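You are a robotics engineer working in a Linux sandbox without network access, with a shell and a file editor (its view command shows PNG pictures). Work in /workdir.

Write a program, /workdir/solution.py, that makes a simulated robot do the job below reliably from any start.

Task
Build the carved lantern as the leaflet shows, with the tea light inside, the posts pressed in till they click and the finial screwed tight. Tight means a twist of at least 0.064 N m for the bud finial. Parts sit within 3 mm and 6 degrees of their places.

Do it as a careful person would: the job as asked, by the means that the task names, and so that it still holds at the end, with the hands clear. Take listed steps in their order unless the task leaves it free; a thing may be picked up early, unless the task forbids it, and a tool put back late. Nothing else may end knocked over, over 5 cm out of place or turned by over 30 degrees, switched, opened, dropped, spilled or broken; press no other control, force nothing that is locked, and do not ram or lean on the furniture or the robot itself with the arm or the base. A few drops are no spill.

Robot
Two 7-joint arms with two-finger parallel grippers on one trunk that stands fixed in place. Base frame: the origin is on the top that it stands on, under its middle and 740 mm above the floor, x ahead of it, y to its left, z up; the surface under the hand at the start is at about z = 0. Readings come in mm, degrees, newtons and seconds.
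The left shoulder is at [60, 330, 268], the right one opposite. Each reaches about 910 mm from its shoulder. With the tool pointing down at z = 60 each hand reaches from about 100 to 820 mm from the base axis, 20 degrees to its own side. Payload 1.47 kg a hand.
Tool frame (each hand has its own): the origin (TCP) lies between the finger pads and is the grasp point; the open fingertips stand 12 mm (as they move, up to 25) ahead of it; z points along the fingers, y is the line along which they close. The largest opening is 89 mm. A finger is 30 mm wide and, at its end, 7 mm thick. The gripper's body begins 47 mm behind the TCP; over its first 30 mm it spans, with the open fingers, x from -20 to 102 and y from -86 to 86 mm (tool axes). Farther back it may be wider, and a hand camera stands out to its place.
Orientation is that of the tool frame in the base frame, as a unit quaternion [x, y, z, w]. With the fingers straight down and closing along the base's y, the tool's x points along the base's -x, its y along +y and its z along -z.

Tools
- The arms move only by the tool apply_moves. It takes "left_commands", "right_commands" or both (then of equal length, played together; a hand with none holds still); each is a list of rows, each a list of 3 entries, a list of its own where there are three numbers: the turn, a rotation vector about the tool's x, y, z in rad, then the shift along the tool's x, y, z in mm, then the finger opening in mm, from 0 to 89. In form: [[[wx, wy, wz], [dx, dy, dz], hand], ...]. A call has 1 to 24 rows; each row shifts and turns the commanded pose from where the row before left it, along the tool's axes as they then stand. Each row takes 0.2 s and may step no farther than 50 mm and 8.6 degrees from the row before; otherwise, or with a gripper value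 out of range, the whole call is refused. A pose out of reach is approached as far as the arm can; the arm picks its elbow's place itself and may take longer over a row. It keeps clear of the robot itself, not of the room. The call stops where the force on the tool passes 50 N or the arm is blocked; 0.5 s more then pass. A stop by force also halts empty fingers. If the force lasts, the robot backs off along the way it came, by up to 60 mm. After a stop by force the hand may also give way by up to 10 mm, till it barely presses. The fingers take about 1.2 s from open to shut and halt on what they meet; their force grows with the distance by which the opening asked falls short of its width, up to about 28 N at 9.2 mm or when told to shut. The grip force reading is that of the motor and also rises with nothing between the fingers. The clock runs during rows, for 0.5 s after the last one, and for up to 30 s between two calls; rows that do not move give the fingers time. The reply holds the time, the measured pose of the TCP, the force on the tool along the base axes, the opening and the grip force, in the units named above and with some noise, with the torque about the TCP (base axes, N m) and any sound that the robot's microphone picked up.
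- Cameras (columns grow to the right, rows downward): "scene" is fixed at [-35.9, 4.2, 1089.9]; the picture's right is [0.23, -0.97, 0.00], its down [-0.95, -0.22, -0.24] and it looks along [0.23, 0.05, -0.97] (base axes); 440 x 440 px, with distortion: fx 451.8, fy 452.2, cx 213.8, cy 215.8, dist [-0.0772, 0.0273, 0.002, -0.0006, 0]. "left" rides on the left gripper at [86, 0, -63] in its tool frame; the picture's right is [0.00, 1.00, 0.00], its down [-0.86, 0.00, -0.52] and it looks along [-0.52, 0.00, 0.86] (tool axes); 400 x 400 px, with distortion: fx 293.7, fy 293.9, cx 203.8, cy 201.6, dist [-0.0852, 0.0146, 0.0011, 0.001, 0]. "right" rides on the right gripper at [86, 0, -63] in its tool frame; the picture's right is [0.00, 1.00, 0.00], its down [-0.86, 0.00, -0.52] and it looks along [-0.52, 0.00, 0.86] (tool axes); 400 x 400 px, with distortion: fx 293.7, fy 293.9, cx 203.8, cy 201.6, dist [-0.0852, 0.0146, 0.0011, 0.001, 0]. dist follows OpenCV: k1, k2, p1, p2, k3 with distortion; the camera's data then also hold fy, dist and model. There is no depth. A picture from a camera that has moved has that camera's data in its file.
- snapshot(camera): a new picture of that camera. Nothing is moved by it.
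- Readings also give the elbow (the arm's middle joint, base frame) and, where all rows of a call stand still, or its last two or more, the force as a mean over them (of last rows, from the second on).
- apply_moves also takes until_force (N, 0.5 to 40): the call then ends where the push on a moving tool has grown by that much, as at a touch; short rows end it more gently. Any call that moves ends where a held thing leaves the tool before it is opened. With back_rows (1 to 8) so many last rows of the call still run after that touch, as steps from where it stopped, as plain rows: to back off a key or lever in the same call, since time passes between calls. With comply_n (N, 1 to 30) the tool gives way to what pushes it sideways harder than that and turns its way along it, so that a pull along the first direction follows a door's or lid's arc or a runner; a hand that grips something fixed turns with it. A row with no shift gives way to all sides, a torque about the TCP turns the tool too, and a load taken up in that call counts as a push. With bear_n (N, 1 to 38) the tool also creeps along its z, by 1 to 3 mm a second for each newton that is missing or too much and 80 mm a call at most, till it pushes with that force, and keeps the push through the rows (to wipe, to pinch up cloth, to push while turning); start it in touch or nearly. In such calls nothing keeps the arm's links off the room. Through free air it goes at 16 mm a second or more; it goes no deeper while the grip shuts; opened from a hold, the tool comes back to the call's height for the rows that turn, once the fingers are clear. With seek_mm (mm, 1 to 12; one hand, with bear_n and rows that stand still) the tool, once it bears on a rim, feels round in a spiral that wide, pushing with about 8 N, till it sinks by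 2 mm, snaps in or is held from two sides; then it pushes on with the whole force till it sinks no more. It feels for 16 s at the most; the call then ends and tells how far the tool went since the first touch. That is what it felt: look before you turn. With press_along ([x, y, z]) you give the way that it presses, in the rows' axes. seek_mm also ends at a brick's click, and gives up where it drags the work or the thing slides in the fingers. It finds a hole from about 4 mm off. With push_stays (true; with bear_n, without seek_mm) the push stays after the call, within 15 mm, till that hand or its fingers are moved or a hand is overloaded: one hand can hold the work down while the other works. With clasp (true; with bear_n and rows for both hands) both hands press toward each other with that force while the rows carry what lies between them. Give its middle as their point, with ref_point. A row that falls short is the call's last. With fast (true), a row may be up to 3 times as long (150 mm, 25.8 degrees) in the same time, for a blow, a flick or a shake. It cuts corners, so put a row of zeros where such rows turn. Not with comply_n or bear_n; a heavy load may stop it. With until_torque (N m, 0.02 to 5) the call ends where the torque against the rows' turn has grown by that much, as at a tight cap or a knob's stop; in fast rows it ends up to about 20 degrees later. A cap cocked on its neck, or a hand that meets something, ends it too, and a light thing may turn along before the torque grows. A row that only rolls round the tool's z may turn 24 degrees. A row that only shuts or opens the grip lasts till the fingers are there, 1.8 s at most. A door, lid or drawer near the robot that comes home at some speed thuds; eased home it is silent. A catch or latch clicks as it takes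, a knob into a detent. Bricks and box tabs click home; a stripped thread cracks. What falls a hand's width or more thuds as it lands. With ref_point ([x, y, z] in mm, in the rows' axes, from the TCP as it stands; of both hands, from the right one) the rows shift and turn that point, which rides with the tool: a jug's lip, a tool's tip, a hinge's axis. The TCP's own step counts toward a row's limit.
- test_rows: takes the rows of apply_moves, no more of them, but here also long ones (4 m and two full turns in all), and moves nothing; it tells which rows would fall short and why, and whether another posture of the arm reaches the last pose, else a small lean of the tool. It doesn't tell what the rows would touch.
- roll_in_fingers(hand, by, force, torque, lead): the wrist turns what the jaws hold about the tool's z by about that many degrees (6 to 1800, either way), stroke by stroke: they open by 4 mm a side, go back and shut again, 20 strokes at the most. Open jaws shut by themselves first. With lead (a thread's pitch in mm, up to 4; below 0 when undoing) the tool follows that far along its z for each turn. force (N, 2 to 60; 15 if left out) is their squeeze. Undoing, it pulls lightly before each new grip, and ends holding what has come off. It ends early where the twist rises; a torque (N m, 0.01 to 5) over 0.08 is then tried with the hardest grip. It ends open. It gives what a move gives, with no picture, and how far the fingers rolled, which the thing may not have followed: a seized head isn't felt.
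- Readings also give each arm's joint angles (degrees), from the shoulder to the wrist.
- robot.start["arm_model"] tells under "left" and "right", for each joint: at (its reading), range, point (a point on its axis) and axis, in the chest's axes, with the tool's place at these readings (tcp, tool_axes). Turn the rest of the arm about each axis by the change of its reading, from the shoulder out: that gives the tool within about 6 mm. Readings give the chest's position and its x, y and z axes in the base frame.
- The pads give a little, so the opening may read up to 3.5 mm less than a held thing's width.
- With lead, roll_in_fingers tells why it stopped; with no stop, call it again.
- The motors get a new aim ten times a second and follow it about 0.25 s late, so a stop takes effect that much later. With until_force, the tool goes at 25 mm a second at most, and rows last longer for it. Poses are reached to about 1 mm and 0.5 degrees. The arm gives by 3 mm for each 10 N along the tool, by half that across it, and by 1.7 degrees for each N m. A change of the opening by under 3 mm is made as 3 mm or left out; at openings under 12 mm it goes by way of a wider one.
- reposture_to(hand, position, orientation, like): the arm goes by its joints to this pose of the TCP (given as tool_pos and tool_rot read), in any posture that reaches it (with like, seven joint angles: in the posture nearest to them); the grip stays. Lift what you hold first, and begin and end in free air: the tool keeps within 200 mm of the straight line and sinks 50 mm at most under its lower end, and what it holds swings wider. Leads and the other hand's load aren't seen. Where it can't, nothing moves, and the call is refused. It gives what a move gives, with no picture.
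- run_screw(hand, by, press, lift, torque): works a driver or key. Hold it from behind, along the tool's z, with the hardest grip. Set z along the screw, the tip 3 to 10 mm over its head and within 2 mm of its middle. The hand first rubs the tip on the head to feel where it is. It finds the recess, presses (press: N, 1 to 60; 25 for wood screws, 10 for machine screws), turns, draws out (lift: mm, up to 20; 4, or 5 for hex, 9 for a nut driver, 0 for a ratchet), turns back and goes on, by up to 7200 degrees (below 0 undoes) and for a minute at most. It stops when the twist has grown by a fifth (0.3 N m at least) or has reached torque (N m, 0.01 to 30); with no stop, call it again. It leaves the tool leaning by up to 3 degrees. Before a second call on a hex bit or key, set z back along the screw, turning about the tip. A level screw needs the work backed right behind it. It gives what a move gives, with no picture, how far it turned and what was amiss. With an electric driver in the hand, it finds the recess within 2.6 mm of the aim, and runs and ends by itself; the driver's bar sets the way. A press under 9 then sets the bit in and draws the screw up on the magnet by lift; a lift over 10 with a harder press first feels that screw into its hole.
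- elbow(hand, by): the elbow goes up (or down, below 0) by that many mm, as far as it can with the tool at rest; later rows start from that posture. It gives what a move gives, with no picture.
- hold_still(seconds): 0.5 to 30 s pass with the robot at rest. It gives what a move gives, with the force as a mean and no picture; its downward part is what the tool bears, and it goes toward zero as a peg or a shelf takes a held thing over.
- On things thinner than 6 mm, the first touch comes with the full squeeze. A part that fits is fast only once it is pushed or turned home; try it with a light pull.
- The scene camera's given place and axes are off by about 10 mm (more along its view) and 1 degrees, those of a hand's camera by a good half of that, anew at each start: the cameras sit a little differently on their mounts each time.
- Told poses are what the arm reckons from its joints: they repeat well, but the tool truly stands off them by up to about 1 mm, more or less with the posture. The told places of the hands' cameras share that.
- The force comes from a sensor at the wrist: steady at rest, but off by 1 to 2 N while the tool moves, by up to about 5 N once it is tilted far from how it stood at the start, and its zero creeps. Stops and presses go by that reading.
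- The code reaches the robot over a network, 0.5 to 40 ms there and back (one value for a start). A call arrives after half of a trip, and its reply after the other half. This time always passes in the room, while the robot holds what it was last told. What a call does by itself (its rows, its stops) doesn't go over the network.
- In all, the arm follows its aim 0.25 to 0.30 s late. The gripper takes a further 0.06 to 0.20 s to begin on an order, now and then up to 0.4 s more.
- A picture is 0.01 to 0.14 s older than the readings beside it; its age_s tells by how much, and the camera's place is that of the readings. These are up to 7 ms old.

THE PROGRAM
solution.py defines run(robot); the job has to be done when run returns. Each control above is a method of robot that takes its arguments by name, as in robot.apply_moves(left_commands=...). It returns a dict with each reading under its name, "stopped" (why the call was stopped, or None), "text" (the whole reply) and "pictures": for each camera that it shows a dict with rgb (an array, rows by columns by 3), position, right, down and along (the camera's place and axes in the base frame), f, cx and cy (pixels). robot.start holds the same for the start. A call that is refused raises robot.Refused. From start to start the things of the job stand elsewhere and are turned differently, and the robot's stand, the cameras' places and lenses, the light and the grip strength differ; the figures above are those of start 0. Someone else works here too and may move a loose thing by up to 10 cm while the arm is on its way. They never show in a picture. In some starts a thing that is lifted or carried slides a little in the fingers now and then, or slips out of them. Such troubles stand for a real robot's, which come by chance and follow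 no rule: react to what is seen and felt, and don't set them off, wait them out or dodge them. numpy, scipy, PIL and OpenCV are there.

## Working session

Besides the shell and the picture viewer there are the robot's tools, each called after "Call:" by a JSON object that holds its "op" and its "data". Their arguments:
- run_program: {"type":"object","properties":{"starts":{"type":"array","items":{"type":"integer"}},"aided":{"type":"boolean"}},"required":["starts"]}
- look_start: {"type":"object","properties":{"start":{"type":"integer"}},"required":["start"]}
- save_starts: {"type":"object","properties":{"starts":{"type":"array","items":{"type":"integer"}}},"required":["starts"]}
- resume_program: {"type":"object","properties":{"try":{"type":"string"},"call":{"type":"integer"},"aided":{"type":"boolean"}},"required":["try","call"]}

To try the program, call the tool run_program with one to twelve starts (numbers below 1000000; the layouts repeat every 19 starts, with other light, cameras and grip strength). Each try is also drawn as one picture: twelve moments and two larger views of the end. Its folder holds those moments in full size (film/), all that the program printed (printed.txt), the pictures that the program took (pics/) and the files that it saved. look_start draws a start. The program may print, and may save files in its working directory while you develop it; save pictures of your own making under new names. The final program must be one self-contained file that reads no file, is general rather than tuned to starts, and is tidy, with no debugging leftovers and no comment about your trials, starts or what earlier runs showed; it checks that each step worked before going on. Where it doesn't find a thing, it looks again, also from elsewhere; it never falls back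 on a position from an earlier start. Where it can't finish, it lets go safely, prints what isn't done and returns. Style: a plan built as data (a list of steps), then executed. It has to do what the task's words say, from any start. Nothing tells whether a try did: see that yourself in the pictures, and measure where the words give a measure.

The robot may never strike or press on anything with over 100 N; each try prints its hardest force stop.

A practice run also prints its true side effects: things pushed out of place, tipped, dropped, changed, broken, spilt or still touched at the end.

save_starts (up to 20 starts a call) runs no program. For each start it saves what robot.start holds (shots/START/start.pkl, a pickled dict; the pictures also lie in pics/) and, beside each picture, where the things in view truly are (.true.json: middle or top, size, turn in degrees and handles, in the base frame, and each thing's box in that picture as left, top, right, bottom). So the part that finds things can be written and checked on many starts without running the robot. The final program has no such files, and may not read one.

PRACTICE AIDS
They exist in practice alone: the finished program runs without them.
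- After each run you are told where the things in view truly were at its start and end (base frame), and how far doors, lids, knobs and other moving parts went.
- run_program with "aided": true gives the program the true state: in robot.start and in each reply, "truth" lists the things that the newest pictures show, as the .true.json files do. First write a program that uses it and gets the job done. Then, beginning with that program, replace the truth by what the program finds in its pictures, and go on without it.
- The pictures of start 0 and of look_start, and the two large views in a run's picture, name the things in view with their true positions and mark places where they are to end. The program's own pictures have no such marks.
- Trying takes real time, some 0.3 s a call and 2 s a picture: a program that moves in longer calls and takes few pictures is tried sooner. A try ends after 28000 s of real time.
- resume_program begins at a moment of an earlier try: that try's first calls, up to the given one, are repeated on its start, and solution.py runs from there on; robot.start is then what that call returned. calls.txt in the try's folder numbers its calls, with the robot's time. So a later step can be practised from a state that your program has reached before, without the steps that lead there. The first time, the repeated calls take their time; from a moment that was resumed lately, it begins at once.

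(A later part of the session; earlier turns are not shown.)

View /workdir/out/a.png

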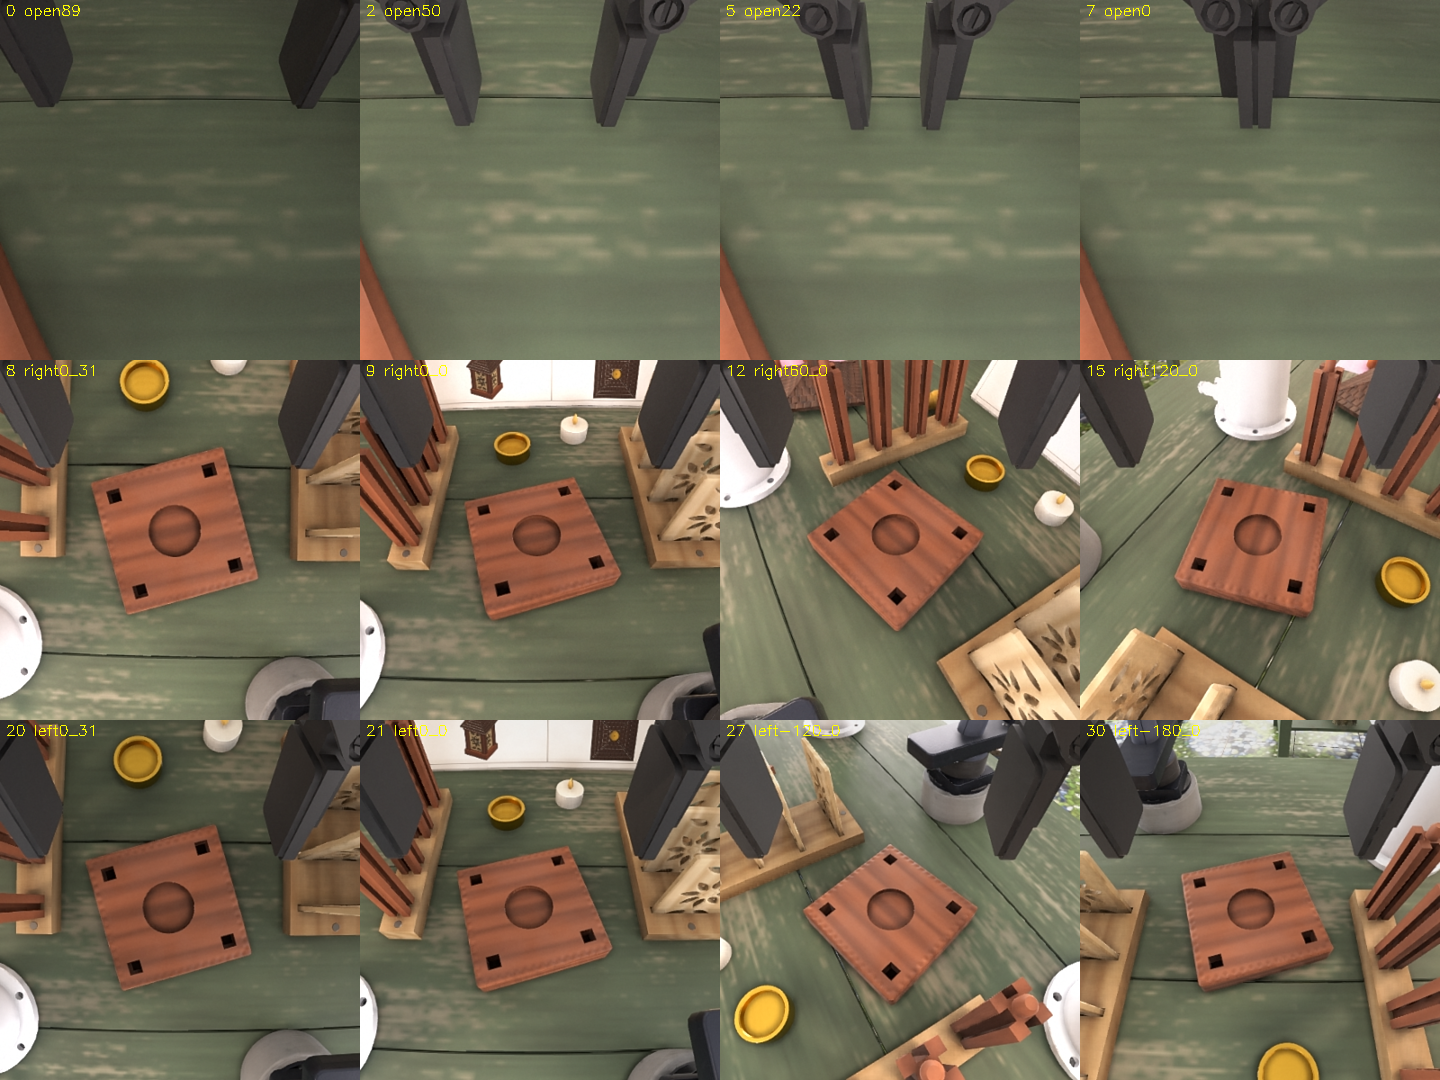

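```bash
cd /workdir; cat > dev/v0.py <<'E'
import pickle, numpy as np, cv2
from scipy.spatial.transform import Rotation as Rot
from scipy.optimize import least_squares
from scipy.ndimage import map_coordinates
np.set_printoptions(precision=2,suppress=True,linewidth=200)
def rz(d): return Rot.from_euler('z', d, degrees=True).as_matrix()
MOUNT_R=None
def campose(p,corr=np.zeros(6),fromtool=False):
    C=np.array([p['right'],p['down'],p['along']]).T
    C=Rot.from_matrix(C).as_matrix(); c=np.array(p['position'],float)
    if fromtool:
        M=np.array([[0,1,0],[-0.8566,0,-0.516],[-0.516,0,0.8566]]).T
        R=C@M.T
        c=np.array(p[p['cam']+'_tool_pos'])+R@np.array([86.3,0,-63])
    return C@Rot.from_rotvec(np.radians(corr[3:6])).as_matrix(), c+C@corr[:3]
def proj(p,X,corr=np.zeros(6),fromtool=False):
    C,c=campose(p,corr,fromtool)
    Y=(X-c)@C; x=Y[...,0]/Y[...,2]; y=Y[...,1]/Y[...,2]
    k1,k2,p1,p2,k3=p['dist']; r2=x*x+y*y; s=1+k1*r2+k2*r2*r2
    xd=x*s+2*p1*x*y+p2*(r2+2*x*x); yd=y*s+p1*(r2+2*y*y)+2*p2*x*y
    f=1+(corr[6] if len(corr)>6 else 0)
    return np.stack([p['f']*f*xd+p['cx'],p['fy']*f*yd+p['cy']],-1)
def back(p,uv,z,corr=np.zeros(6)):
    C,c=campose(p,corr)
    K=np.array([[p['f'],0,p['cx']],[0,p['fy'],p['cy']],[0,0,1]])
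    n=cv2.undistortPoints(np.array(uv,float).reshape(-1,1,2),K,np.array(p['dist'],float)).reshape(-1,2)
    d=np.c_[n,np.ones(len(n))]@C.T
    return c+d*((z-c[2])/d[:,2])[:,None]
def ortho(p,cx,cy,z,half,res,corr=np.zeros(6),yaw=0):
    n=int(2*half/res); g=(np.arange(n)-(n-1)/2)*res
    V,U=np.meshgrid(-g,-g)
    X=np.stack([U,V,0*U],-1)@rz(yaw).T+[cx,cy,z]
    uv=proj(p,X,corr).astype(np.float32)
    return cv2.remap(p['rgb'],uv[...,0],uv[...,1],cv2.INTER_CUBIC)
E
cat > dev/ba0.py <<'E'
from v0 import *
sh=pickle.load(open('../runs/006_start0/shots.pkl','rb'))[8:]
def model(b):
    x,y,yaw,s,h,z=b; P=[];N=[]
    for k in range(4):
        for j in range(4):
            for t in (-3,-1.5,0,1.5,3):
                P.append(rz(90*k)@[s,s,0]+rz(90*j)@[h,t,0]); N.append(rz(90*j)@[0,1,0])
    R=rz(yaw); return np.array(P)@R.T+[x,y,z], np.array(N)@R.T
# initial: blobs
obs=[]
for p in sh:
    g=p['rgb'][...,0].astype(np.float32)
    cs=np.array([rz(-74+90*k)@[46,46,0]+[181,128,26] for k in range(4)])
    uv=proj(p,cs); bl=cv2.GaussianBlur(g,(0,0),4)-cv2.GaussianBlur(g,(0,0),10)
    best=min(((sum(bl[int(np.clip(v+dv,0,399)),int(np.clip(u+du,0,399))] for u,v in uv),du,dv) for du in range(-30,31) for dv in range(-30,31)))
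    o=[]
    for u,v in uv+best[1:]:
        u,v=int(u),int(v); w=bl[v-6:v+7,u-6:u+7]; j=np.unravel_index(w.argmin(),w.shape); o.append([u-6+j[1],v-6+j[0]])
    obs.append(np.array(o,float))
def cor(x,p): return x[6:13] if p['cam']=='right' else x[13:20]
def r0(x):
    cs=np.array([rz(x[2]+90*k)@[x[3],x[3],0]+[x[0],x[1],26] for k in range(4)])
    return np.r_[np.concatenate([(proj(p,cs,cor(x,p)[:6])-o).ravel() for p,o in zip(sh,obs)]),x[6:]*0.01]
x0=least_squares(r0,np.r_[181,128,-74,46,6,26,np.zeros(14)],loss='soft_l1').x
print(x0)
for ft,freez,freef in ((False,0,0),(True,0,0),(False,1,0),(False,1,1),(True,1,1)):
  x=x0.copy()
  for it in range(3):
    M=[]
    for p in sh:
        P,T=model(x[:6]); uv=proj(p,P,cor(x,p),ft); t=proj(p,P+T,cor(x,p),ft)-uv; t/=np.linalg.norm(t,axis=1)[:,None]
        n=np.c_[-t[:,1],t[:,0]]
        ctr=uv.reshape(4,20,2).mean(1).repeat(20,0); n*=np.sign(((uv-ctr)*n).sum(1))[:,None]
        o=np.arange(-3.5,3.51,0.25); q=uv[:,None]+o[None,:,None]*n[:,None]
        g=p['rgb'][...,0].astype(float)
        pr=map_coordinates(g,[q[...,1],q[...,0]],order=3); d=pr[:,4:]-pr[:,:-4]; j=d[:,1:-1].argmax(1)+1; i=np.arange(len(j))
        a,b,c=d[i,j-1],d[i,j],d[i,j+1]; off=o[j+2]+0.25*np.clip(0.5*(a-c)/(a-2*b+c-1e-9),-1,1)
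        M.append((uv+off[:,None]*n,n))
    def r(x):
        P,T=model(x[:6])
        return np.r_[np.concatenate([((proj(p,P,cor(x,p),ft)-m)*n).sum(1) for p,(m,n) in zip(sh,M)]),(x[5]-26)*(0.001 if freez else 100),x[[12,19]]*(0.001 if freef else 1e5)]
    s=least_squares(r,x,loss='soft_l1',f_scale=0.5); x=s.x
  res=s.fun[:-3].reshape(len(sh),80)
  print('fromtool',ft,'rms',res.std(),'\n',x[:6],'\n',x[6:12],x[12],'\n',x[13:19],x[19])
  if not freez:
    out=[]
    for p,(m,n) in zip(sh,M):
        def r1(b):
            P,T=model(np.r_[b[:3],x[3:5],b[3]]); return ((proj(p,P,cor(x,p),ft)-m)*n).sum(1)
        s=least_squares(r1,x[[0,1,2,5]],loss='soft_l1',f_scale=0.5); out.append(np.r_[s.x-x[[0,1,2,5]],s.fun.std()])
    out=np.array(out); print(out.T); print(out.std(0))
    if not ft: np.save('corr0.npy',x)
E
cd dev; python3 ba0.py
```

```text
[180.45 127.93 -73.14  48.34 -65.75 -48.15  -2.57  -0.64 -11.32   0.69   0.71  -0.97  -0.    -7.82  10.43 -15.81  -0.03   0.33  -0.88   0.  ]
fromtool False rms 2.1352114184269793 
 [180.09 127.74 -72.41  19.29 -25.99   2.75] 
 [ -1.17   1.07 139.08   0.04   0.8   -1.71] 4.508268866314601e-08 
 [ -5.31  -0.74 140.41  -2.8    1.17  -1.36] 3.298889066595367e-08
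[[ 0.28 -1.78  0.18  0.14 -0.3   0.21 -0.67  0.19  0.5  -0.04  0.02  0.38  0.76 -1.41 -0.08 -0.18  0.28  0.3  -0.28  0.85 -0.16 -0.76  2.19 -0.33]
 [ 0.07 -0.08  0.09  0.09 -1.75 -0.08  0.77 -1.    0.53  0.16  0.13 -0.36  0.22 -0.56 -0.03 -0.91  0.7   0.15 -0.2   0.49 -0.17  0.17  0.04 -0.43]
 [-0.73  1.43  0.24 -0.35  0.43 -0.64 -0.38  0.06 -0.1   0.16  0.18 -0.14  0.08 -0.13  0.01  0.22 -0.97 -0.13 -0.14  0.57 -0.21  0.75 -0.26 -0.18]
 [-0.63  2.84 -0.34 -0.96  2.36 -0.24 -1.52  1.86 -2.01  0.84 -0.2   0.17 -0.    1.28 -0.6   0.19  1.13 -0.64 -1.06  0.74 -2.04 -0.68  2.88 -1.28]
 [ 1.83  2.03  1.62  1.88  1.88  1.78  1.74  1.84  2.03  1.73  1.79  1.9   1.97  1.93  1.91  1.83  1.68  1.77  1.81  2.03  2.03  1.75  1.94  2.14]]
[0.75 0.55 0.49 1.38 0.13]
fromtool True rms 2.156645903811919 
 [180.58 127.96 -72.57  19.4  -26.08   3.22] 
 [ -0.35  -1.1  138.05  -1.07   0.33  -1.56] 4.640502053018091e-08 
 [ -3.65  -1.19 139.71  -3.05   0.56  -1.72] 4.2081382240799186e-08
[[ 0.37 -1.43  0.09  0.12 -0.36  0.23 -0.96  0.31  0.24 -0.02  0.04  0.17  0.71 -1.5  -0.08  0.09  0.05  0.44 -0.09  0.76 -0.2  -0.66  2.21 -0.42]
 [ 0.08 -0.12  0.16  0.31 -1.85  0.14  0.47 -1.53  0.68  0.15 -0.05 -0.02 -0.07 -0.24  0.06 -0.83  0.94  0.2   0.09  0.83 -0.3  -0.04  0.06 -0.11]
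 [-0.51  1.77  0.24 -0.36  0.14 -0.49 -0.03 -0.51 -0.19  0.69  0.27 -0.55 -0.57  0.57 -0.02  1.12 -0.93 -0.23 -0.41  0.86 -0.92  0.96 -0.55 -0.28]
 [-0.49  2.43 -0.66 -1.31  2.74  0.24 -0.45  1.42 -1.71 -0.56  0.84  0.02 -0.34  1.27 -0.76  0.17  2.18 -0.5  -1.11  1.1  -1.84  0.05  2.81 -1.51]
 [ 1.76  1.86  1.7   1.79  1.84  1.73  1.91  1.76  1.56  1.97  1.65  1.86  2.06  1.94  1.85  1.89  1.82  1.87  1.95  2.04  1.98  1.52  1.87  2.11]]
[0.72 0.61 0.67 1.36 0.14]
fromtool False rms 1.8884587294562591 
 [180.14 128.41 -72.67  57.19 -77.59 -59.35] 
 [ 22.83 -11.64 -61.04  -1.16  -2.59  -2.25] 1.3984958655288424e-08 
 [-12.09  -4.16 -61.21  -2.38   0.55  -1.31] 2.2744115819479027e-08
fromtool False rms 1.8577306800724995 
 [180.23 128.49 -73.07  58.89 -79.55 -64.25] 
 [  24.84  -20.43 -115.74   -2.07   -2.54   -1.74] 0.12415474811461764 
 [ -12.95  -18.91 -149.61   -3.67    0.54   -1.05] 0.2096662740664339
fromtool True rms 1.8644379563904363 
 [180.49 128.46 -72.61  60.44 -81.94 -66.51] 
 [  24.74  -23.3  -133.     -2.31   -2.41   -2.18] 0.13909299833170316 
 [  -5.29  -16.87 -163.22   -3.33   -0.16   -2.62] 0.20901772482891662
```

```bash
cd /workdir/dev; sed -i 's/^print(x0)/x0[4:6]=6,26; x0[[12,19]]=0; print(x0)/' ba0.py; python3 ba0.py
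```

```text
[180.45 127.93 -73.14  48.34   6.    26.    -2.57  -0.64 -11.32   0.69   0.71  -0.97   0.    -7.82  10.43 -15.81  -0.03   0.33  -0.88   0.  ]
fromtool False rms 0.5230496804417301 
 [180.33 127.91 -73.07  47.2    6.25  26.  ] 
 [-1.88 -2.79 -3.35  0.34  0.6  -1.03] -1.87903766860581e-08 
 [-7.4   7.6  -7.66 -0.48  0.28 -0.94] -9.748373712703124e-09
[[ 0.88  0.79  0.99  0.42  0.58  0.37  0.44 -0.23  0.27 -0.31 -0.08 -0.03 -0.22 -0.04 -0.22 -0.11  0.19  0.07 -0.34 -0.57 -0.49 -0.5  -0.85 -0.19]
 [ 0.09 -0.12  0.18 -0.12  0.5  -0.04 -0.12 -0.4  -0.54 -0.77 -0.74 -0.75  0.55  0.72  0.35  0.25 -0.12  0.45 -0.15  0.36  0.78  0.1   0.13  0.15]
 [-0.03  0.1   0.03 -0.02  0.05  0.02 -0.02  0.04 -0.01  0.03  0.01  0.01 -0.07  0.06  0.04 -0.04  0.06 -0.02 -0.04  0.06 -0.04 -0.07 -0.01 -0.01]
 [ 0.42 -0.51  0.39  0.33 -0.77  0.08  0.12 -0.96  0.2  -0.41  0.08  0.02  0.02 -0.79  0.3   0.05 -0.15  0.1   0.17 -0.78 -0.14  0.03 -0.41  0.34]
 [ 0.1   0.1   0.11  0.08  0.1   0.09  0.12  0.13  0.15  0.14  0.13  0.15  0.08  0.11  0.12  0.11  0.14  0.1   0.09  0.09  0.18  0.11  0.12  0.12]]
[0.47 0.43 0.04 0.4  0.02]
fromtool True rms 0.33141870584268923 
 [180.88 128.1  -73.2   46.09   6.11  26.  ] 
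 [-1.97 -3.4   2.51  0.16  0.53 -0.9 ] -6.185073838207285e-09 
 [-6.5   7.72 -1.1  -0.42  0.11 -0.85] -2.637015699674117e-09
[[ 0.29 -0.04  0.4   0.15  0.17  0.28  0.37 -0.05 -0.15  0.02 -0.12 -0.08 -0.25 -0.12  0.09 -0.18  0.19  0.2  -0.15 -0.46 -0.37 -0.24 -0.48 -0.03]
 [-0.03 -0.08 -0.02 -0.04  0.07  0.08  0.06 -0.06 -0.3  -0.31 -0.36 -0.3   0.22  0.44  0.17  0.1  -0.37  0.21 -0.1   0.36  0.48  0.2  -0.13  0.  ]
 [-0.03  0.08  0.02 -0.02  0.03  0.01 -0.03  0.03 -0.02  0.02 -0.   -0.   -0.03  0.06  0.04 -0.    0.05 -0.01 -0.    0.04 -0.03 -0.04 -0.03 -0.01]
 [ 0.24  0.03  0.18  0.15 -0.03  0.02  0.13 -0.46  0.21 -0.51 -0.21 -0.19  0.22 -0.35  0.01  0.2   0.44 -0.22  0.25 -0.57 -0.55 -0.04 -0.14  0.21]
 [ 0.1   0.1   0.12  0.07  0.08  0.08  0.13  0.12  0.13  0.12  0.11  0.13  0.08  0.12  0.13  0.1   0.15  0.09  0.07  0.1   0.19  0.09  0.12  0.11]]
[0.24 0.24 0.03 0.28 0.03]
fromtool False rms 0.517980806664171 
 [180.32 127.91 -73.07  47.08   6.24  25.59] 
 [-1.84 -2.62 -2.33  0.4   0.6  -1.03] -1.794003838552578e-08 
 [-7.38  7.77 -6.63 -0.42  0.28 -0.94] -6.1151232833874945e-09
fromtool False rms 0.5116379583085835 
 [180.31 127.93 -73.17  48.     6.36  25.72] 
 [-1.76 -1.56  4.74  0.69  0.6  -0.95] -0.04730178092083621 
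 [-7.31  8.06 -6.06 -0.39  0.23 -0.85] -0.021797706733352244
fromtool True rms 0.3304461823830925 
 [180.87 128.11 -73.22  46.33   6.14  25.95] 
 [-1.93 -3.17  4.13  0.23  0.52 -0.88] -0.01162830920966735 
 [-6.49  7.82 -1.   -0.41  0.09 -0.83] -0.005422320008091874
```

```bash
cd /workdir/dev; sed -i 's/def campose(p,corr=np.zeros(6),fromtool=False)/def campose(p,corr=np.zeros(6),fromtool=True)/; s/def proj(p,X,corr=np.zeros(6),fromtool=False)/def proj(p,X,corr=np.zeros(6),fromtool=True)/' v0.py
cat > m1.py <<'E'
from v0 import *
sh=pickle.load(open('../runs/004_start0/shots.pkl','rb'))
CO={'right':np.array([-1.97,-3.4,2.8,0.16,0.53,-0.9]),'left':np.array([-6.5,7.72,-0.8,-0.42,0.11,-0.85])}
def plane(i,O,U,V,half,step=5,N=500,gain=1.0):
    p=sh[i]; res=2*half/N; g=(np.arange(N)-(N-1)/2)*res
    a,b=np.meshgrid(g,-g); X=np.array(O)+a[...,None]*np.array(U)+b[...,None]*np.array(V)
    uv=proj(p,X,CO[p['cam']]).astype(np.float32)
    im=cv2.remap(p['rgb'],uv[...,0],uv[...,1],cv2.INTER_CUBIC)[:,:,::-1]
    im=np.clip(im*gain,0,255).astype(np.uint8); ov=im.copy()
    for t in np.arange(-(half//step)*step,half,step):
        q=int(round(t/res+(N-1)/2)); c=(255,255,0) if t==0 else (255,255,255)
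        cv2.line(ov,(q,0),(q,N),c,1); cv2.line(ov,(0,q),(N,q),c,1)
    im=cv2.addWeighted(im,0.75,ov,0.25,0); cv2.putText(im,f'{i} {O} grid {step}',(3,14),0,0.45,(0,255,255),1)
    return im
if __name__=='__main__':
  X,Y,Z=np.eye(3)
  ims=[plane(14,[233,260,131],-Y,X,20,2),plane(16,[285,260,125],-X,Z,25,5),plane(16,[285,271,20],-X,Z,25,5),
  plane(17,[364,318,14],rz(167)@Y,rz(167)@X,30),plane(11,[222,464,55],-Y,Z,30,gain=1.6),plane(0,[302,-229,14],rz(38)@X,rz(38)@Y,70,10),
  plane(7,[329,161,18],-Y,X,30),plane(9,[365,75,20],-Y,Z,30),plane(3,[178,-40,60],-Y,Z,62,10)]
  cv2.imwrite('../out/a.png',np.vstack([np.hstack(ims[i:i+3]) for i in (0,3,6)]))
E
python3 m1.py
```

```text
(no output)
```

View /workdir/out/a.png

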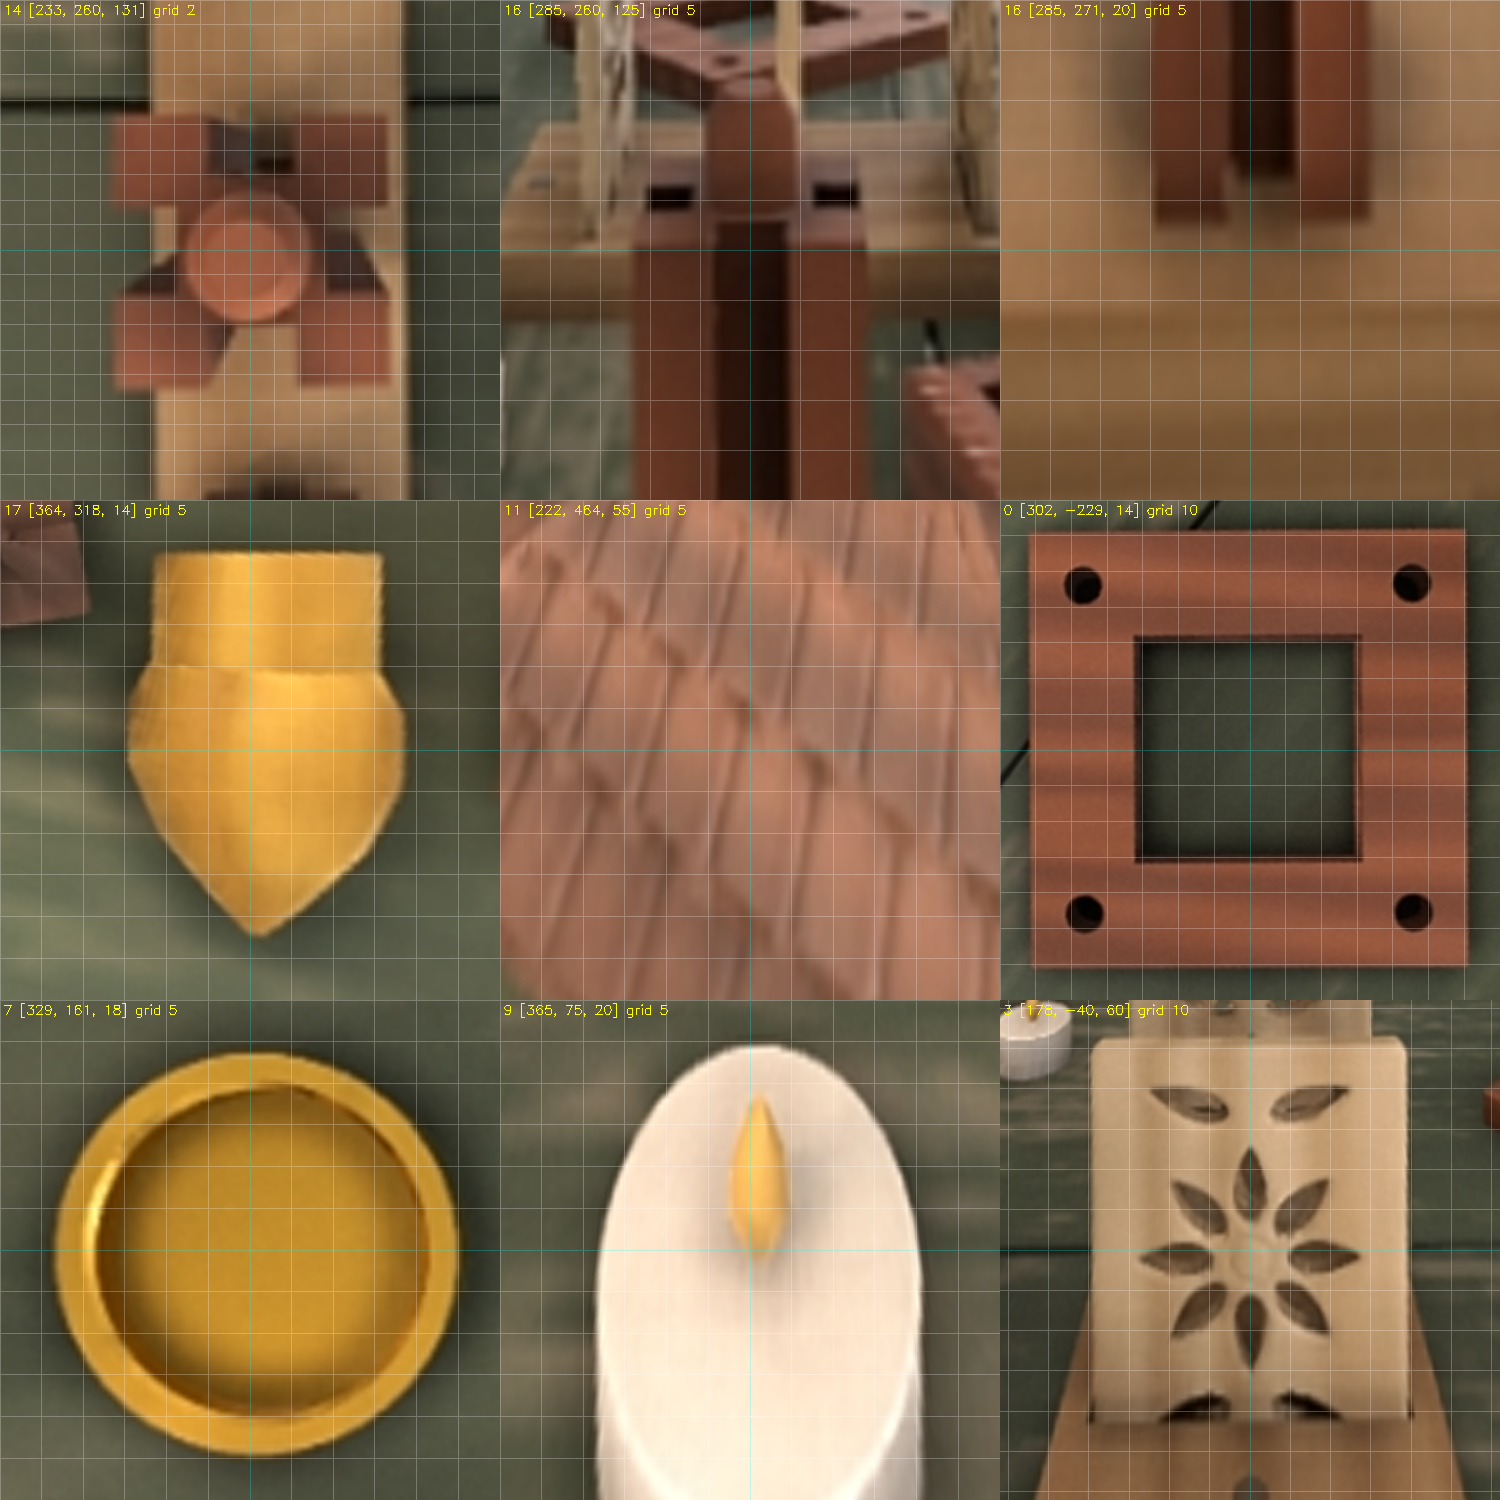

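```bash
cd /workdir/dev; cat > m2.py <<'E'
from m1 import *
X,Y,Z=np.eye(3)
ims=[plane(11,[316,434,55],-Y,Z,35,gain=1.6),plane(10,[222,464,12],rz(-112)@X,rz(-112)@Y,80,10,gain=1.6),plane(2,[259,-40,22],-Y,X,130,10),
plane(16,[259,260,23],-X,-Y,130,10),plane(6,[181,128,26],rz(-73.2)@X,rz(-73.2)@Y,70,10),plane(16,[259,276,20],-X,Z,40,5)]
cv2.imwrite('../out/a.png',np.vstack([np.hstack(ims[i:i+3]) for i in (0,3)]))
E
python3 m2.py
```

```text
(no output)
```

View /workdir/out/a.png

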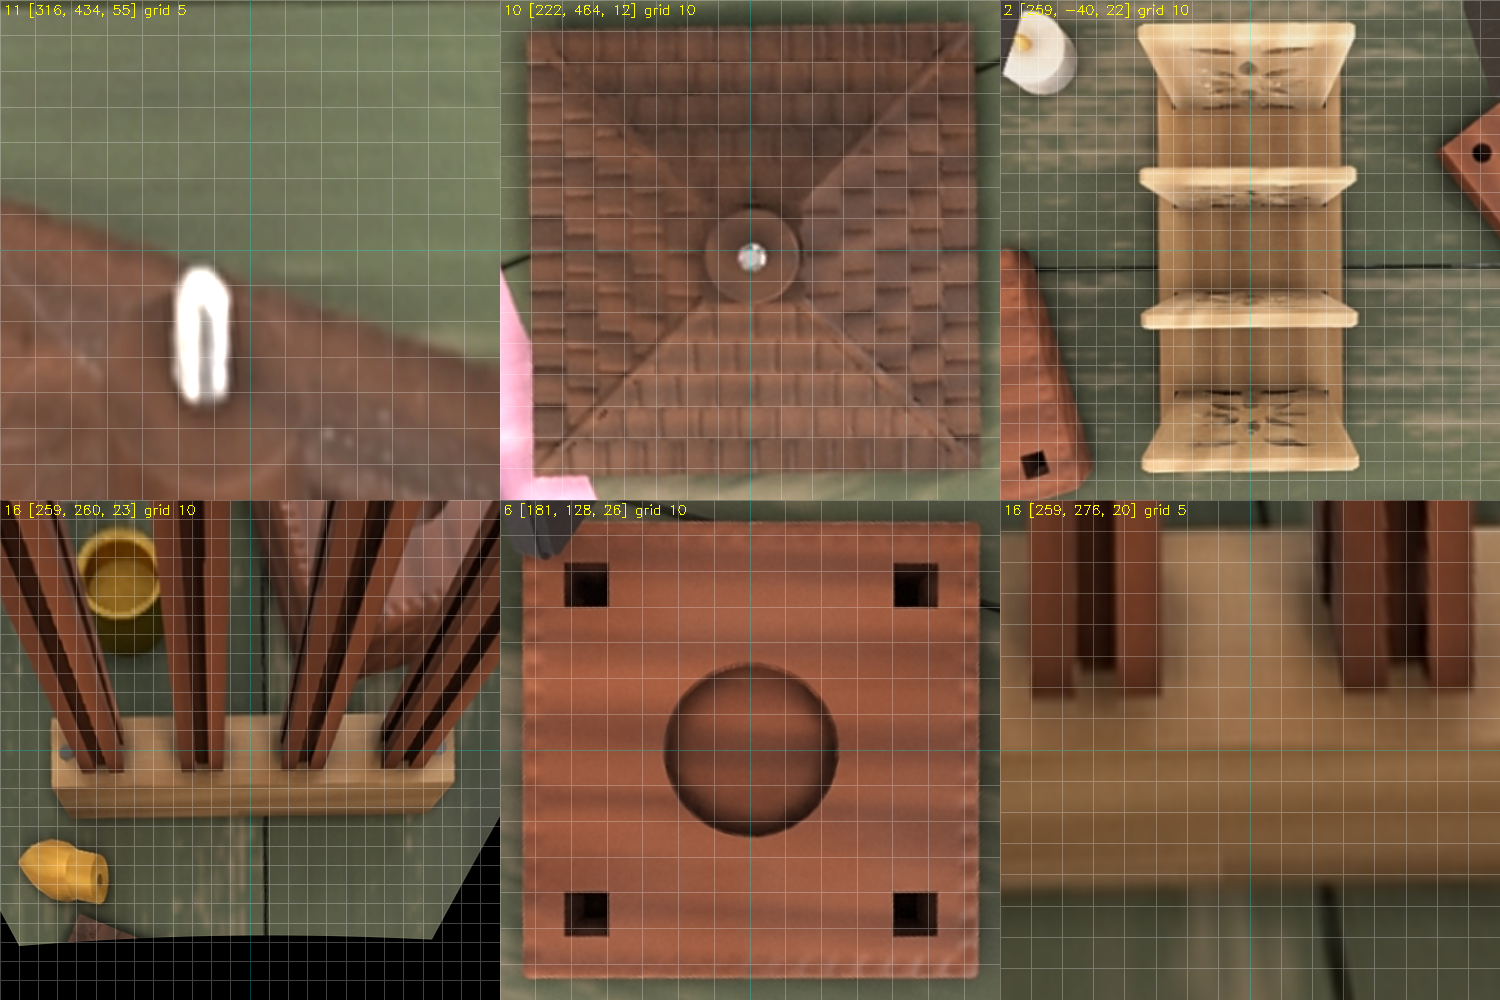

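```bash
cd /workdir
cat > dev/lib1.py <<'E'
import math, pickle
import numpy as np
from scipy.spatial.transform import Rotation as Rot
np.set_printoptions(precision=2,suppress=True,linewidth=200)
DOWN = np.diag([-1.0, 1.0, -1.0])
def rz(d): return Rot.from_euler('z', d, degrees=True).as_matrix()
def ry(d): return Rot.from_euler('y', d, degrees=True).as_matrix()
def rx(d): return Rot.from_euler('x', d, degrees=True).as_matrix()
def wrap(a,p=360): return (a+p/2)%p-p/2
CAM=np.array([86,0,-63.]); ALONG=np.array([-0.516,0,0.8566])
def reach(w): return float(np.interp(w,[0,6,22,28,38,50,70,89],[24.5,25,25.3,25.2,24.4,22.8,18.4,12.3]))
def split(R):
    M=R@DOWN; q=Rot.from_matrix(M).as_quat(); yaw=math.degrees(2*math.atan2(q[2],q[3]))
    return wrap(yaw), Rot.from_matrix(rz(-yaw)@M).as_rotvec()
SHOTS=[]
class Arm:
    def __init__(s,robot,side,state):
        s.r=robot; s.side=side; s.st=state; s.sign=1 if side=='left' else -1
        s.sh=np.array([60,330.*s.sign]); s.opening=89 if s.get('gripper_width')>85 else (0 if s.get('grasp_force')>5 else s.get('gripper_width')); s.sync()
    def get(s,k): return s.st['last'][s.side+'_'+k]
    def pose(s): return np.array(s.get('tool_pos')), Rot.from_quat(s.get('tool_rot')).as_matrix()
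    def sync(s): s.p,s.R=s.pose()
    def az(s,p): d=p[:2]-s.sh; return math.degrees(math.atan2(d[1],d[0]))
    def phi(s,p,R): return wrap(split(R)[0]-s.az(np.array(p))+180)
    def call(s,name,**kw):
        r=getattr(s.r,name)(**kw); s.st['last']=r; return r
    def pr(s,tag):
        p,R=s.pose(); y,sw=split(R); r=s.st['last']
        extra=[l for l in r['text'].split('\n') if not l.startswith(('left','right','chest','time','truth'))]
        print(f"{tag} t{r['time']} p{p} y{y:.1f} sw{np.degrees(sw[:2])} F{s.get('ft_force')} T{s.get('ft_torque')} w{s.get('gripper_width')} g{s.get('grasp_force')} J7 {s.get('joint angles')[6]} el{s.get('elbow')[2]:.0f}",[e[:150] for e in extra] or '')
    def play(s,poses,**kw):
        rows=[]
        for p,R in poses:
            rows.append([Rot.from_matrix(s.R.T@R).as_rotvec().tolist(),(s.R.T@(p-s.p)).tolist(),float(s.opening)]); s.p,s.R=p,R
        for i in range(0,len(rows),24):
            r=s.call('apply_moves',**{s.side+'_commands':rows[i:i+24]},**kw)
            if r['stopped']: break
        if r['stopped'] or kw:
            if r['stopped'] and 'until_force' in kw and 'bear_n' not in kw: s.p=np.r_[s.p[:2],s.pose()[0][2]]
            else: s.sync()
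        else:
            p,R=s.pose()
            if np.linalg.norm(p-s.p)>3: print('SHORT',p-s.p); s.sync()
            elif np.abs(s.get('ft_force')).max()<3:
                s.p=s.p+0.3*(p-s.p); s.R=s.R@Rot.from_rotvec(0.3*Rot.from_matrix(s.R.T@R).as_rotvec()).as_matrix()
        return r
    def line(s,p,R=None,step=40,**kw):
        p=np.array(p,float); R=s.R if R is None else R
        w=Rot.from_matrix(s.R.T@R).as_rotvec()
        n=int(max(1,math.ceil(np.linalg.norm(p-s.p)/step),math.ceil(np.degrees(np.linalg.norm(w))/8)))
        return s.play([(s.p+(p-s.p)*i/n,s.R@Rot.from_rotvec(w*i/n).as_matrix()) for i in range(1,n+1)],**kw)
    def z(s,z,**kw): return s.line([s.p[0],s.p[1],z],**kw)
    def swing(s,p,R):
        p=np.array(p,float); j7=s.sign*s.get('joint angles')[6]
        f0=j7+wrap(s.phi(s.p,s.R)-j7); f1=s.phi(p,R)
        a=np.r_[np.linalg.norm(s.p[:2]-s.sh),s.az(s.p),s.p[2],f0,split(s.R)[1]]
        b=np.r_[np.linalg.norm(p[:2]-s.sh),s.az(p),p[2],f1,split(R)[1]]
        def at(t):
            v=a+(b-a)*t; az=math.radians(v[1])
            return np.r_[s.sh+v[0]*np.array([math.cos(az),math.sin(az)]),v[2]], rz(v[3]+v[1]-180)@Rot.from_rotvec(v[4:]).as_matrix()@DOWN
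        n=1
        while True:
            P=[at(i/n) for i in range(n+1)]
            if all(np.linalg.norm(u[0]-v[0])<42 and Rot.from_matrix(u[1].T@v[1]).magnitude()<0.145 for u,v in zip(P,P[1:])): break
            n+=1
        return s.play(P[1:])
    def travel(s,p,R,safe):
        if s.p[2]<safe-1: s.z(safe)
        s.swing([p[0],p[1],max(p[2],safe)],R)
        if p[2]<safe: s.line(p,R)
    def grip(s,w):
        s.opening=w; return s.call('apply_moves',**{s.side+'_commands':[[[0,0,0],[0,0,0],w]]})
    def snap(s,name='',cam=None):
        cam=cam or s.side
        r=s.r.snapshot(camera=cam); p=r['pictures'][cam]; p['name']=name; p['cam']=cam
        for h in ('left','right'):
            for k in ('tool_pos','tool_rot','gripper_width'): p[h+'_'+k]=s.st['last'][h+'_'+k]
        p['truth']=r.get('truth'); SHOTS.append(p); pickle.dump(SHOTS,open('shots.pkl','wb')); return r
    def camat(s,target,R,dist,name=''):
        s.swing(np.array(target)-R@ALONG*dist-R@CAM,R); return s.snap(name)
    def best(s,p,yaws): return min(yaws,key=lambda y:abs(s.phi(p,rz(y)@DOWN)))
def find(r,name): return [t for t in r['truth'] if t['name']==name]
E
cat dev/lib1.py > solution.py; cat >> solution.py <<'E'
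def run(robot):
    st={'last':robot.start}; L=Arm(robot,'left',st); R=Arm(robot,'right',st)
    R.swing([330,-300,330],rz(-90)@DOWN); R.pr('park')
    B=np.array([180.9,128.1,0]); byaw=-74
    for name,w,tip in (('brass candle cup',48,8),('battery tea light',38,12)):
        c=np.array(find(robot.start,name)[0]['centre']); D=rz(-120)@DOWN
        L.opening=w+18
        L.travel([c[0],c[1],120],D,200)
        c=np.array(find(L.snap(name),name)[0]['centre'])
        L.line([c[0],c[1],tip+reach(w)],D); L.grip(0); L.pr('grip '+name)
        L.travel([B[0],B[1],tip+reach(w)+(32 if w==48 else 44)],D,190); L.snap('held'); L.pr('hover')
        L.z(tip+reach(w)+10,step=2,until_force=4); L.pr('down')
        L.grip(w+12); L.z(190); print(find(L.snap('placed'),name))
    for k in range(4):
        c=np.array([337-52*k,260,112.]); D=rz(180)@DOWN
        L.opening=40; L.travel(c,D,190); L.pr('at post'); L.grip(0); L.pr('grip')
        L.z(140,step=8); L.pr('lift'); L.z(290); L.snap('post held')
        if k==0:
            L.swing([330,60,290],D)
            R.camat([330,60,260],rz(90)@ry(-50)@DOWN if 0 else rz(-90)@ry(75)@DOWN,330,'gripper side') if 0 else None
            R.camat([330,60,270],rz(50)@ry(-45)@DOWN,300,'gripper side'); R.pr('R')
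            R.camat([330,60,190],rz(50)@ry(-45)@DOWN,170,'tenon')
            R.swing([330,-300,330],rz(-90)@DOWN)
        m=B+rz(byaw+90*k)@[46,46,0]; y=L.best(m,[byaw+90*j for j in range(4)]); D=rz(y)@DOWN
        L.travel([m[0],m[1],112+20+5],D,290); L.pr('hover'); L.snap('post hover')
        L.z(112-3,step=2,until_force=5); L.pr('down')
        if L.p[2]>128:
            L.play([(L.p,L.R)]*3,bear_n=10,seek_mm=4); L.pr('seek')
        for i in range(8):
            L.z(L.p[2]-1.5); L.pr('press')
            if L.get('ft_force')[2]>30: break
        L.grip(36); L.pr('open'); L.sync(); L.z(200); print(find(L.snap('post placed'),'grooved post'))
    L.swing([300,450,330],rz(-130)@DOWN)
E
```

```text
(no output)
```

Call:
{"op": "run_program", "data": {"starts": [0], "aided": true}}

```text
start 0: the program ran to its end; ended at 211 s after 125 calls; force stops 0; side effects: none; picture: runs/007_start0/film.png
truly, at the start (base frame, mm): lantern base middle [181.0, 128.0, 13.0], turned -74.0 degrees; brass candle cup middle [329.0, 161.0, 9.0], turned 103.0 degrees; battery tea light middle [365.0, 75.0, 19.0], turned 83.0 degrees; pierced panel middle [181.0, -40.0, 57.0], turned -90.0 degrees; pierced panel middle [233.0, -40.0, 57.0], turned -90.0 degrees; pierced panel middle [285.0, -40.0, 57.0], turned -90.0 degrees; pierced panel middle [337.0, -40.0, 57.0], turned -90.0 degrees; top frame middle [302.0, -229.0, 7.0], turned 38.0 degrees; lantern roof middle [222.0, 464.0, 39.0], turned -112.0 degrees; grooved post middle [181.0, 260.0, 74.0], turned -90.0 degrees; grooved post middle [233.0, 260.0, 74.0], turned -90.0 degrees; grooved post middle [285.0, 260.0, 74.0], turned -90.0 degrees; grooved post middle [337.0, 260.0, 74.0], turned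 -90.0 degrees; bud finial middle [364.0, 318.0, 15.0], turned 167.0 degrees; carved lantern leaflet middle [531.0, 106.0, 133.0], turned -89.0 degrees; round petal middle [369.0, 588.0, 10.0], turned 89.0 degrees
truly, at the end (base frame, mm): lantern base middle [183.0, 124.0, 13.0], turned -74.0 degrees; brass candle cup middle [184.0, 124.0, 29.0], turned 105.0 degrees; battery tea light middle [185.0, 124.0, 49.0], turned 83.0 degrees; pierced panel middle [187.0, -41.0, 57.0], turned -90.0 degrees; pierced panel middle [233.0, -40.0, 57.0], turned -90.0 degrees; pierced panel middle [285.0, -40.0, 57.0], turned -90.0 degrees; pierced panel middle [337.0, -40.0, 57.0], turned -90.0 degrees; top frame middle [302.0, -229.0, 7.0], turned 38.0 degrees; lantern roof middle [222.0, 464.0, 39.0], turned -112.0 degrees; grooved post middle [100.0, 14.0, 11.0], turned -163.0 degrees; grooved post middle [151.0, 89.0, 37.0], turned -164.0 degrees; grooved post middle [225.0, 145.0, 77.0], turned -164.0 degrees; grooved post middle [240.0, 93.0, 78.0], turned -164.0 degrees; bud finial middle [364.0, 318.0, 15.0], turned 167.0 degrees; round petal middle [304.0, 588.0, 10.0], turned -89.0 degrees; round petal middle [239.0, 588.0, 10.0], turned -81.0 degrees
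7 72.3 el228 
lift t174.5 p[180.  260.3 140.5] y-180.0 sw[-0.11 -0.23] F[-0.2, -0.4, -0.5] T[0.06, -0.03, -0.01] w22.0 g28.0 J7 75.1 el243 
SHORT [ 1.14 -2.5   8.1 ]
hover t179.7 p[150.5  68.7 145.1] y106.2 sw[0.02 0.73] F[-0.5, 0.3, 17.8] T[0.04, -0.01, 0.0] w22.0 g28.1 J7 39.0 el432 
down t180.9 p[150.4  70.  142.4] y106.2 sw[-0.07  0.09] F[0.0, -0.3, -0.1] T[0.04, 0.0, -0.01] w22.0 g28.0 J7 39.2 el432 ["stopped in row 3 (left hand): the force on the tool changed by as much as was asked; the commanded pose now lies on the row's line, as far along as th"]
seek t198.1 p[150.5  71.7 138.6] y105.8 sw[0.48 0.51] F[-2.8, -2.1, 6.9] T[-0.06, 0.17, 0.01] w22.0 g27.6 J7 36.4 el442 ['the left tool went since the first touch: [0.4, 0.8, -2.0]']
press t198.8 p[150.8  71.3 138.5] y105.8 sw[0.5  0.09] F[-2.2, -0.8, 9.5] T[0.05, 0.15, 0.01] w22.0 g27.8 J7 36.4 el444 
SHORT [ 0.7 -0.3  3. ]
press t199.6 p[151.2  71.4 138.6] y105.8 sw[0.43 0.18] F[-2.6, -0.4, 13.9] T[0.1, 0.16, 0.0] w22.0 g27.9 J7 36.3 el444 
press t200.3 p[151.1  71.  138.6] y105.9 sw[0.27 0.21] F[-1.5, 0.3, 16.2] T[0.17, 0.06, -0.01] w22.0 g27.7 J7 36.5 el445 
SHORT [ 0.4 -1.7  2.5]
press t201.1 p[151.6  69.7 138.1] y105.8 sw[0.37 0.28] F[-1.0, -0.5, 19.1] T[0.11, 0.09, 0.0] w22.0 g27.4 J7 36.5 el445 
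press t201.8 p[152.4  69.4 137.6] y106.1 sw[0.55 0.41] F[-1.8, -1.7, 21.3] T[0.07, 0.23, 0.01] w22.0 g27.9 J7 36.4 el445 
press t202.5 p[152.3  68.6 136.6] y106.1 sw[0.25 0.62] F[-1.1, -1.8, 21.8] T[0.01, 0.13, 0.01] w22.0 g27.6 J7 36.6 el446 
press t203.3 p[152.5  68.5 135.4] y106.1 sw[0.34 0.69] F[-1.1, -2.2, 21.7] T[-0.01, 0.12, 0.01] w22.0 g27.9 J7 36.6 el447 
SHORT [ 1.  -1.2  2.9]
press t204.0 p[152.6  68.5 135. ] y106.1 sw[0.41 0.6 ] F[-1.1, -1.8, 23.5] T[0.07, 0.14, 0.01] w22.0 g28.1 J7 36.6 el447 
open t206.1 p[152.2  68.6 135.5] y106.1 sw[0.39 0.44] F[-0.2, -0.4, 0.5] T[0.06, -0.04, 0.01] w36.0 g0.1 J7 36.5 el448 
SHORT [ -1.9   4.2 -11.3]
[{'name': 'grooved post', 'centre': [100.0, 14.0, 13.0], 'size': [22.0, 22.0, 135.0], 'yaw': -166.0, 'tilt': 89, 'foot_top_z': [0.0, 26.0]}, {'name': 'grooved post', 'centre': [151.0, 89.0, 37.0], 'size': [22.0, 22.0, 135.0], 'yaw': -164.0, 'tilt': 90, 'foot_top_z': [26.0, 48.0]}, {'name': 'grooved post', 'centre': [225.0, 145.0, 77.0], 'size': [22.0, 22.0, 135.0], 'yaw': -164.0, 'tilt': 38, 'foot_top_z': [17.0, 137.0]}, {'name': 'grooved post', 'centre': [240.0, 93.0, 78.0], 'size': [22.0, 22.0, 135.0], 'yaw': -164.0, 'tilt': 0, 'foot_top_z': [10.0, 145.0]}]
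```

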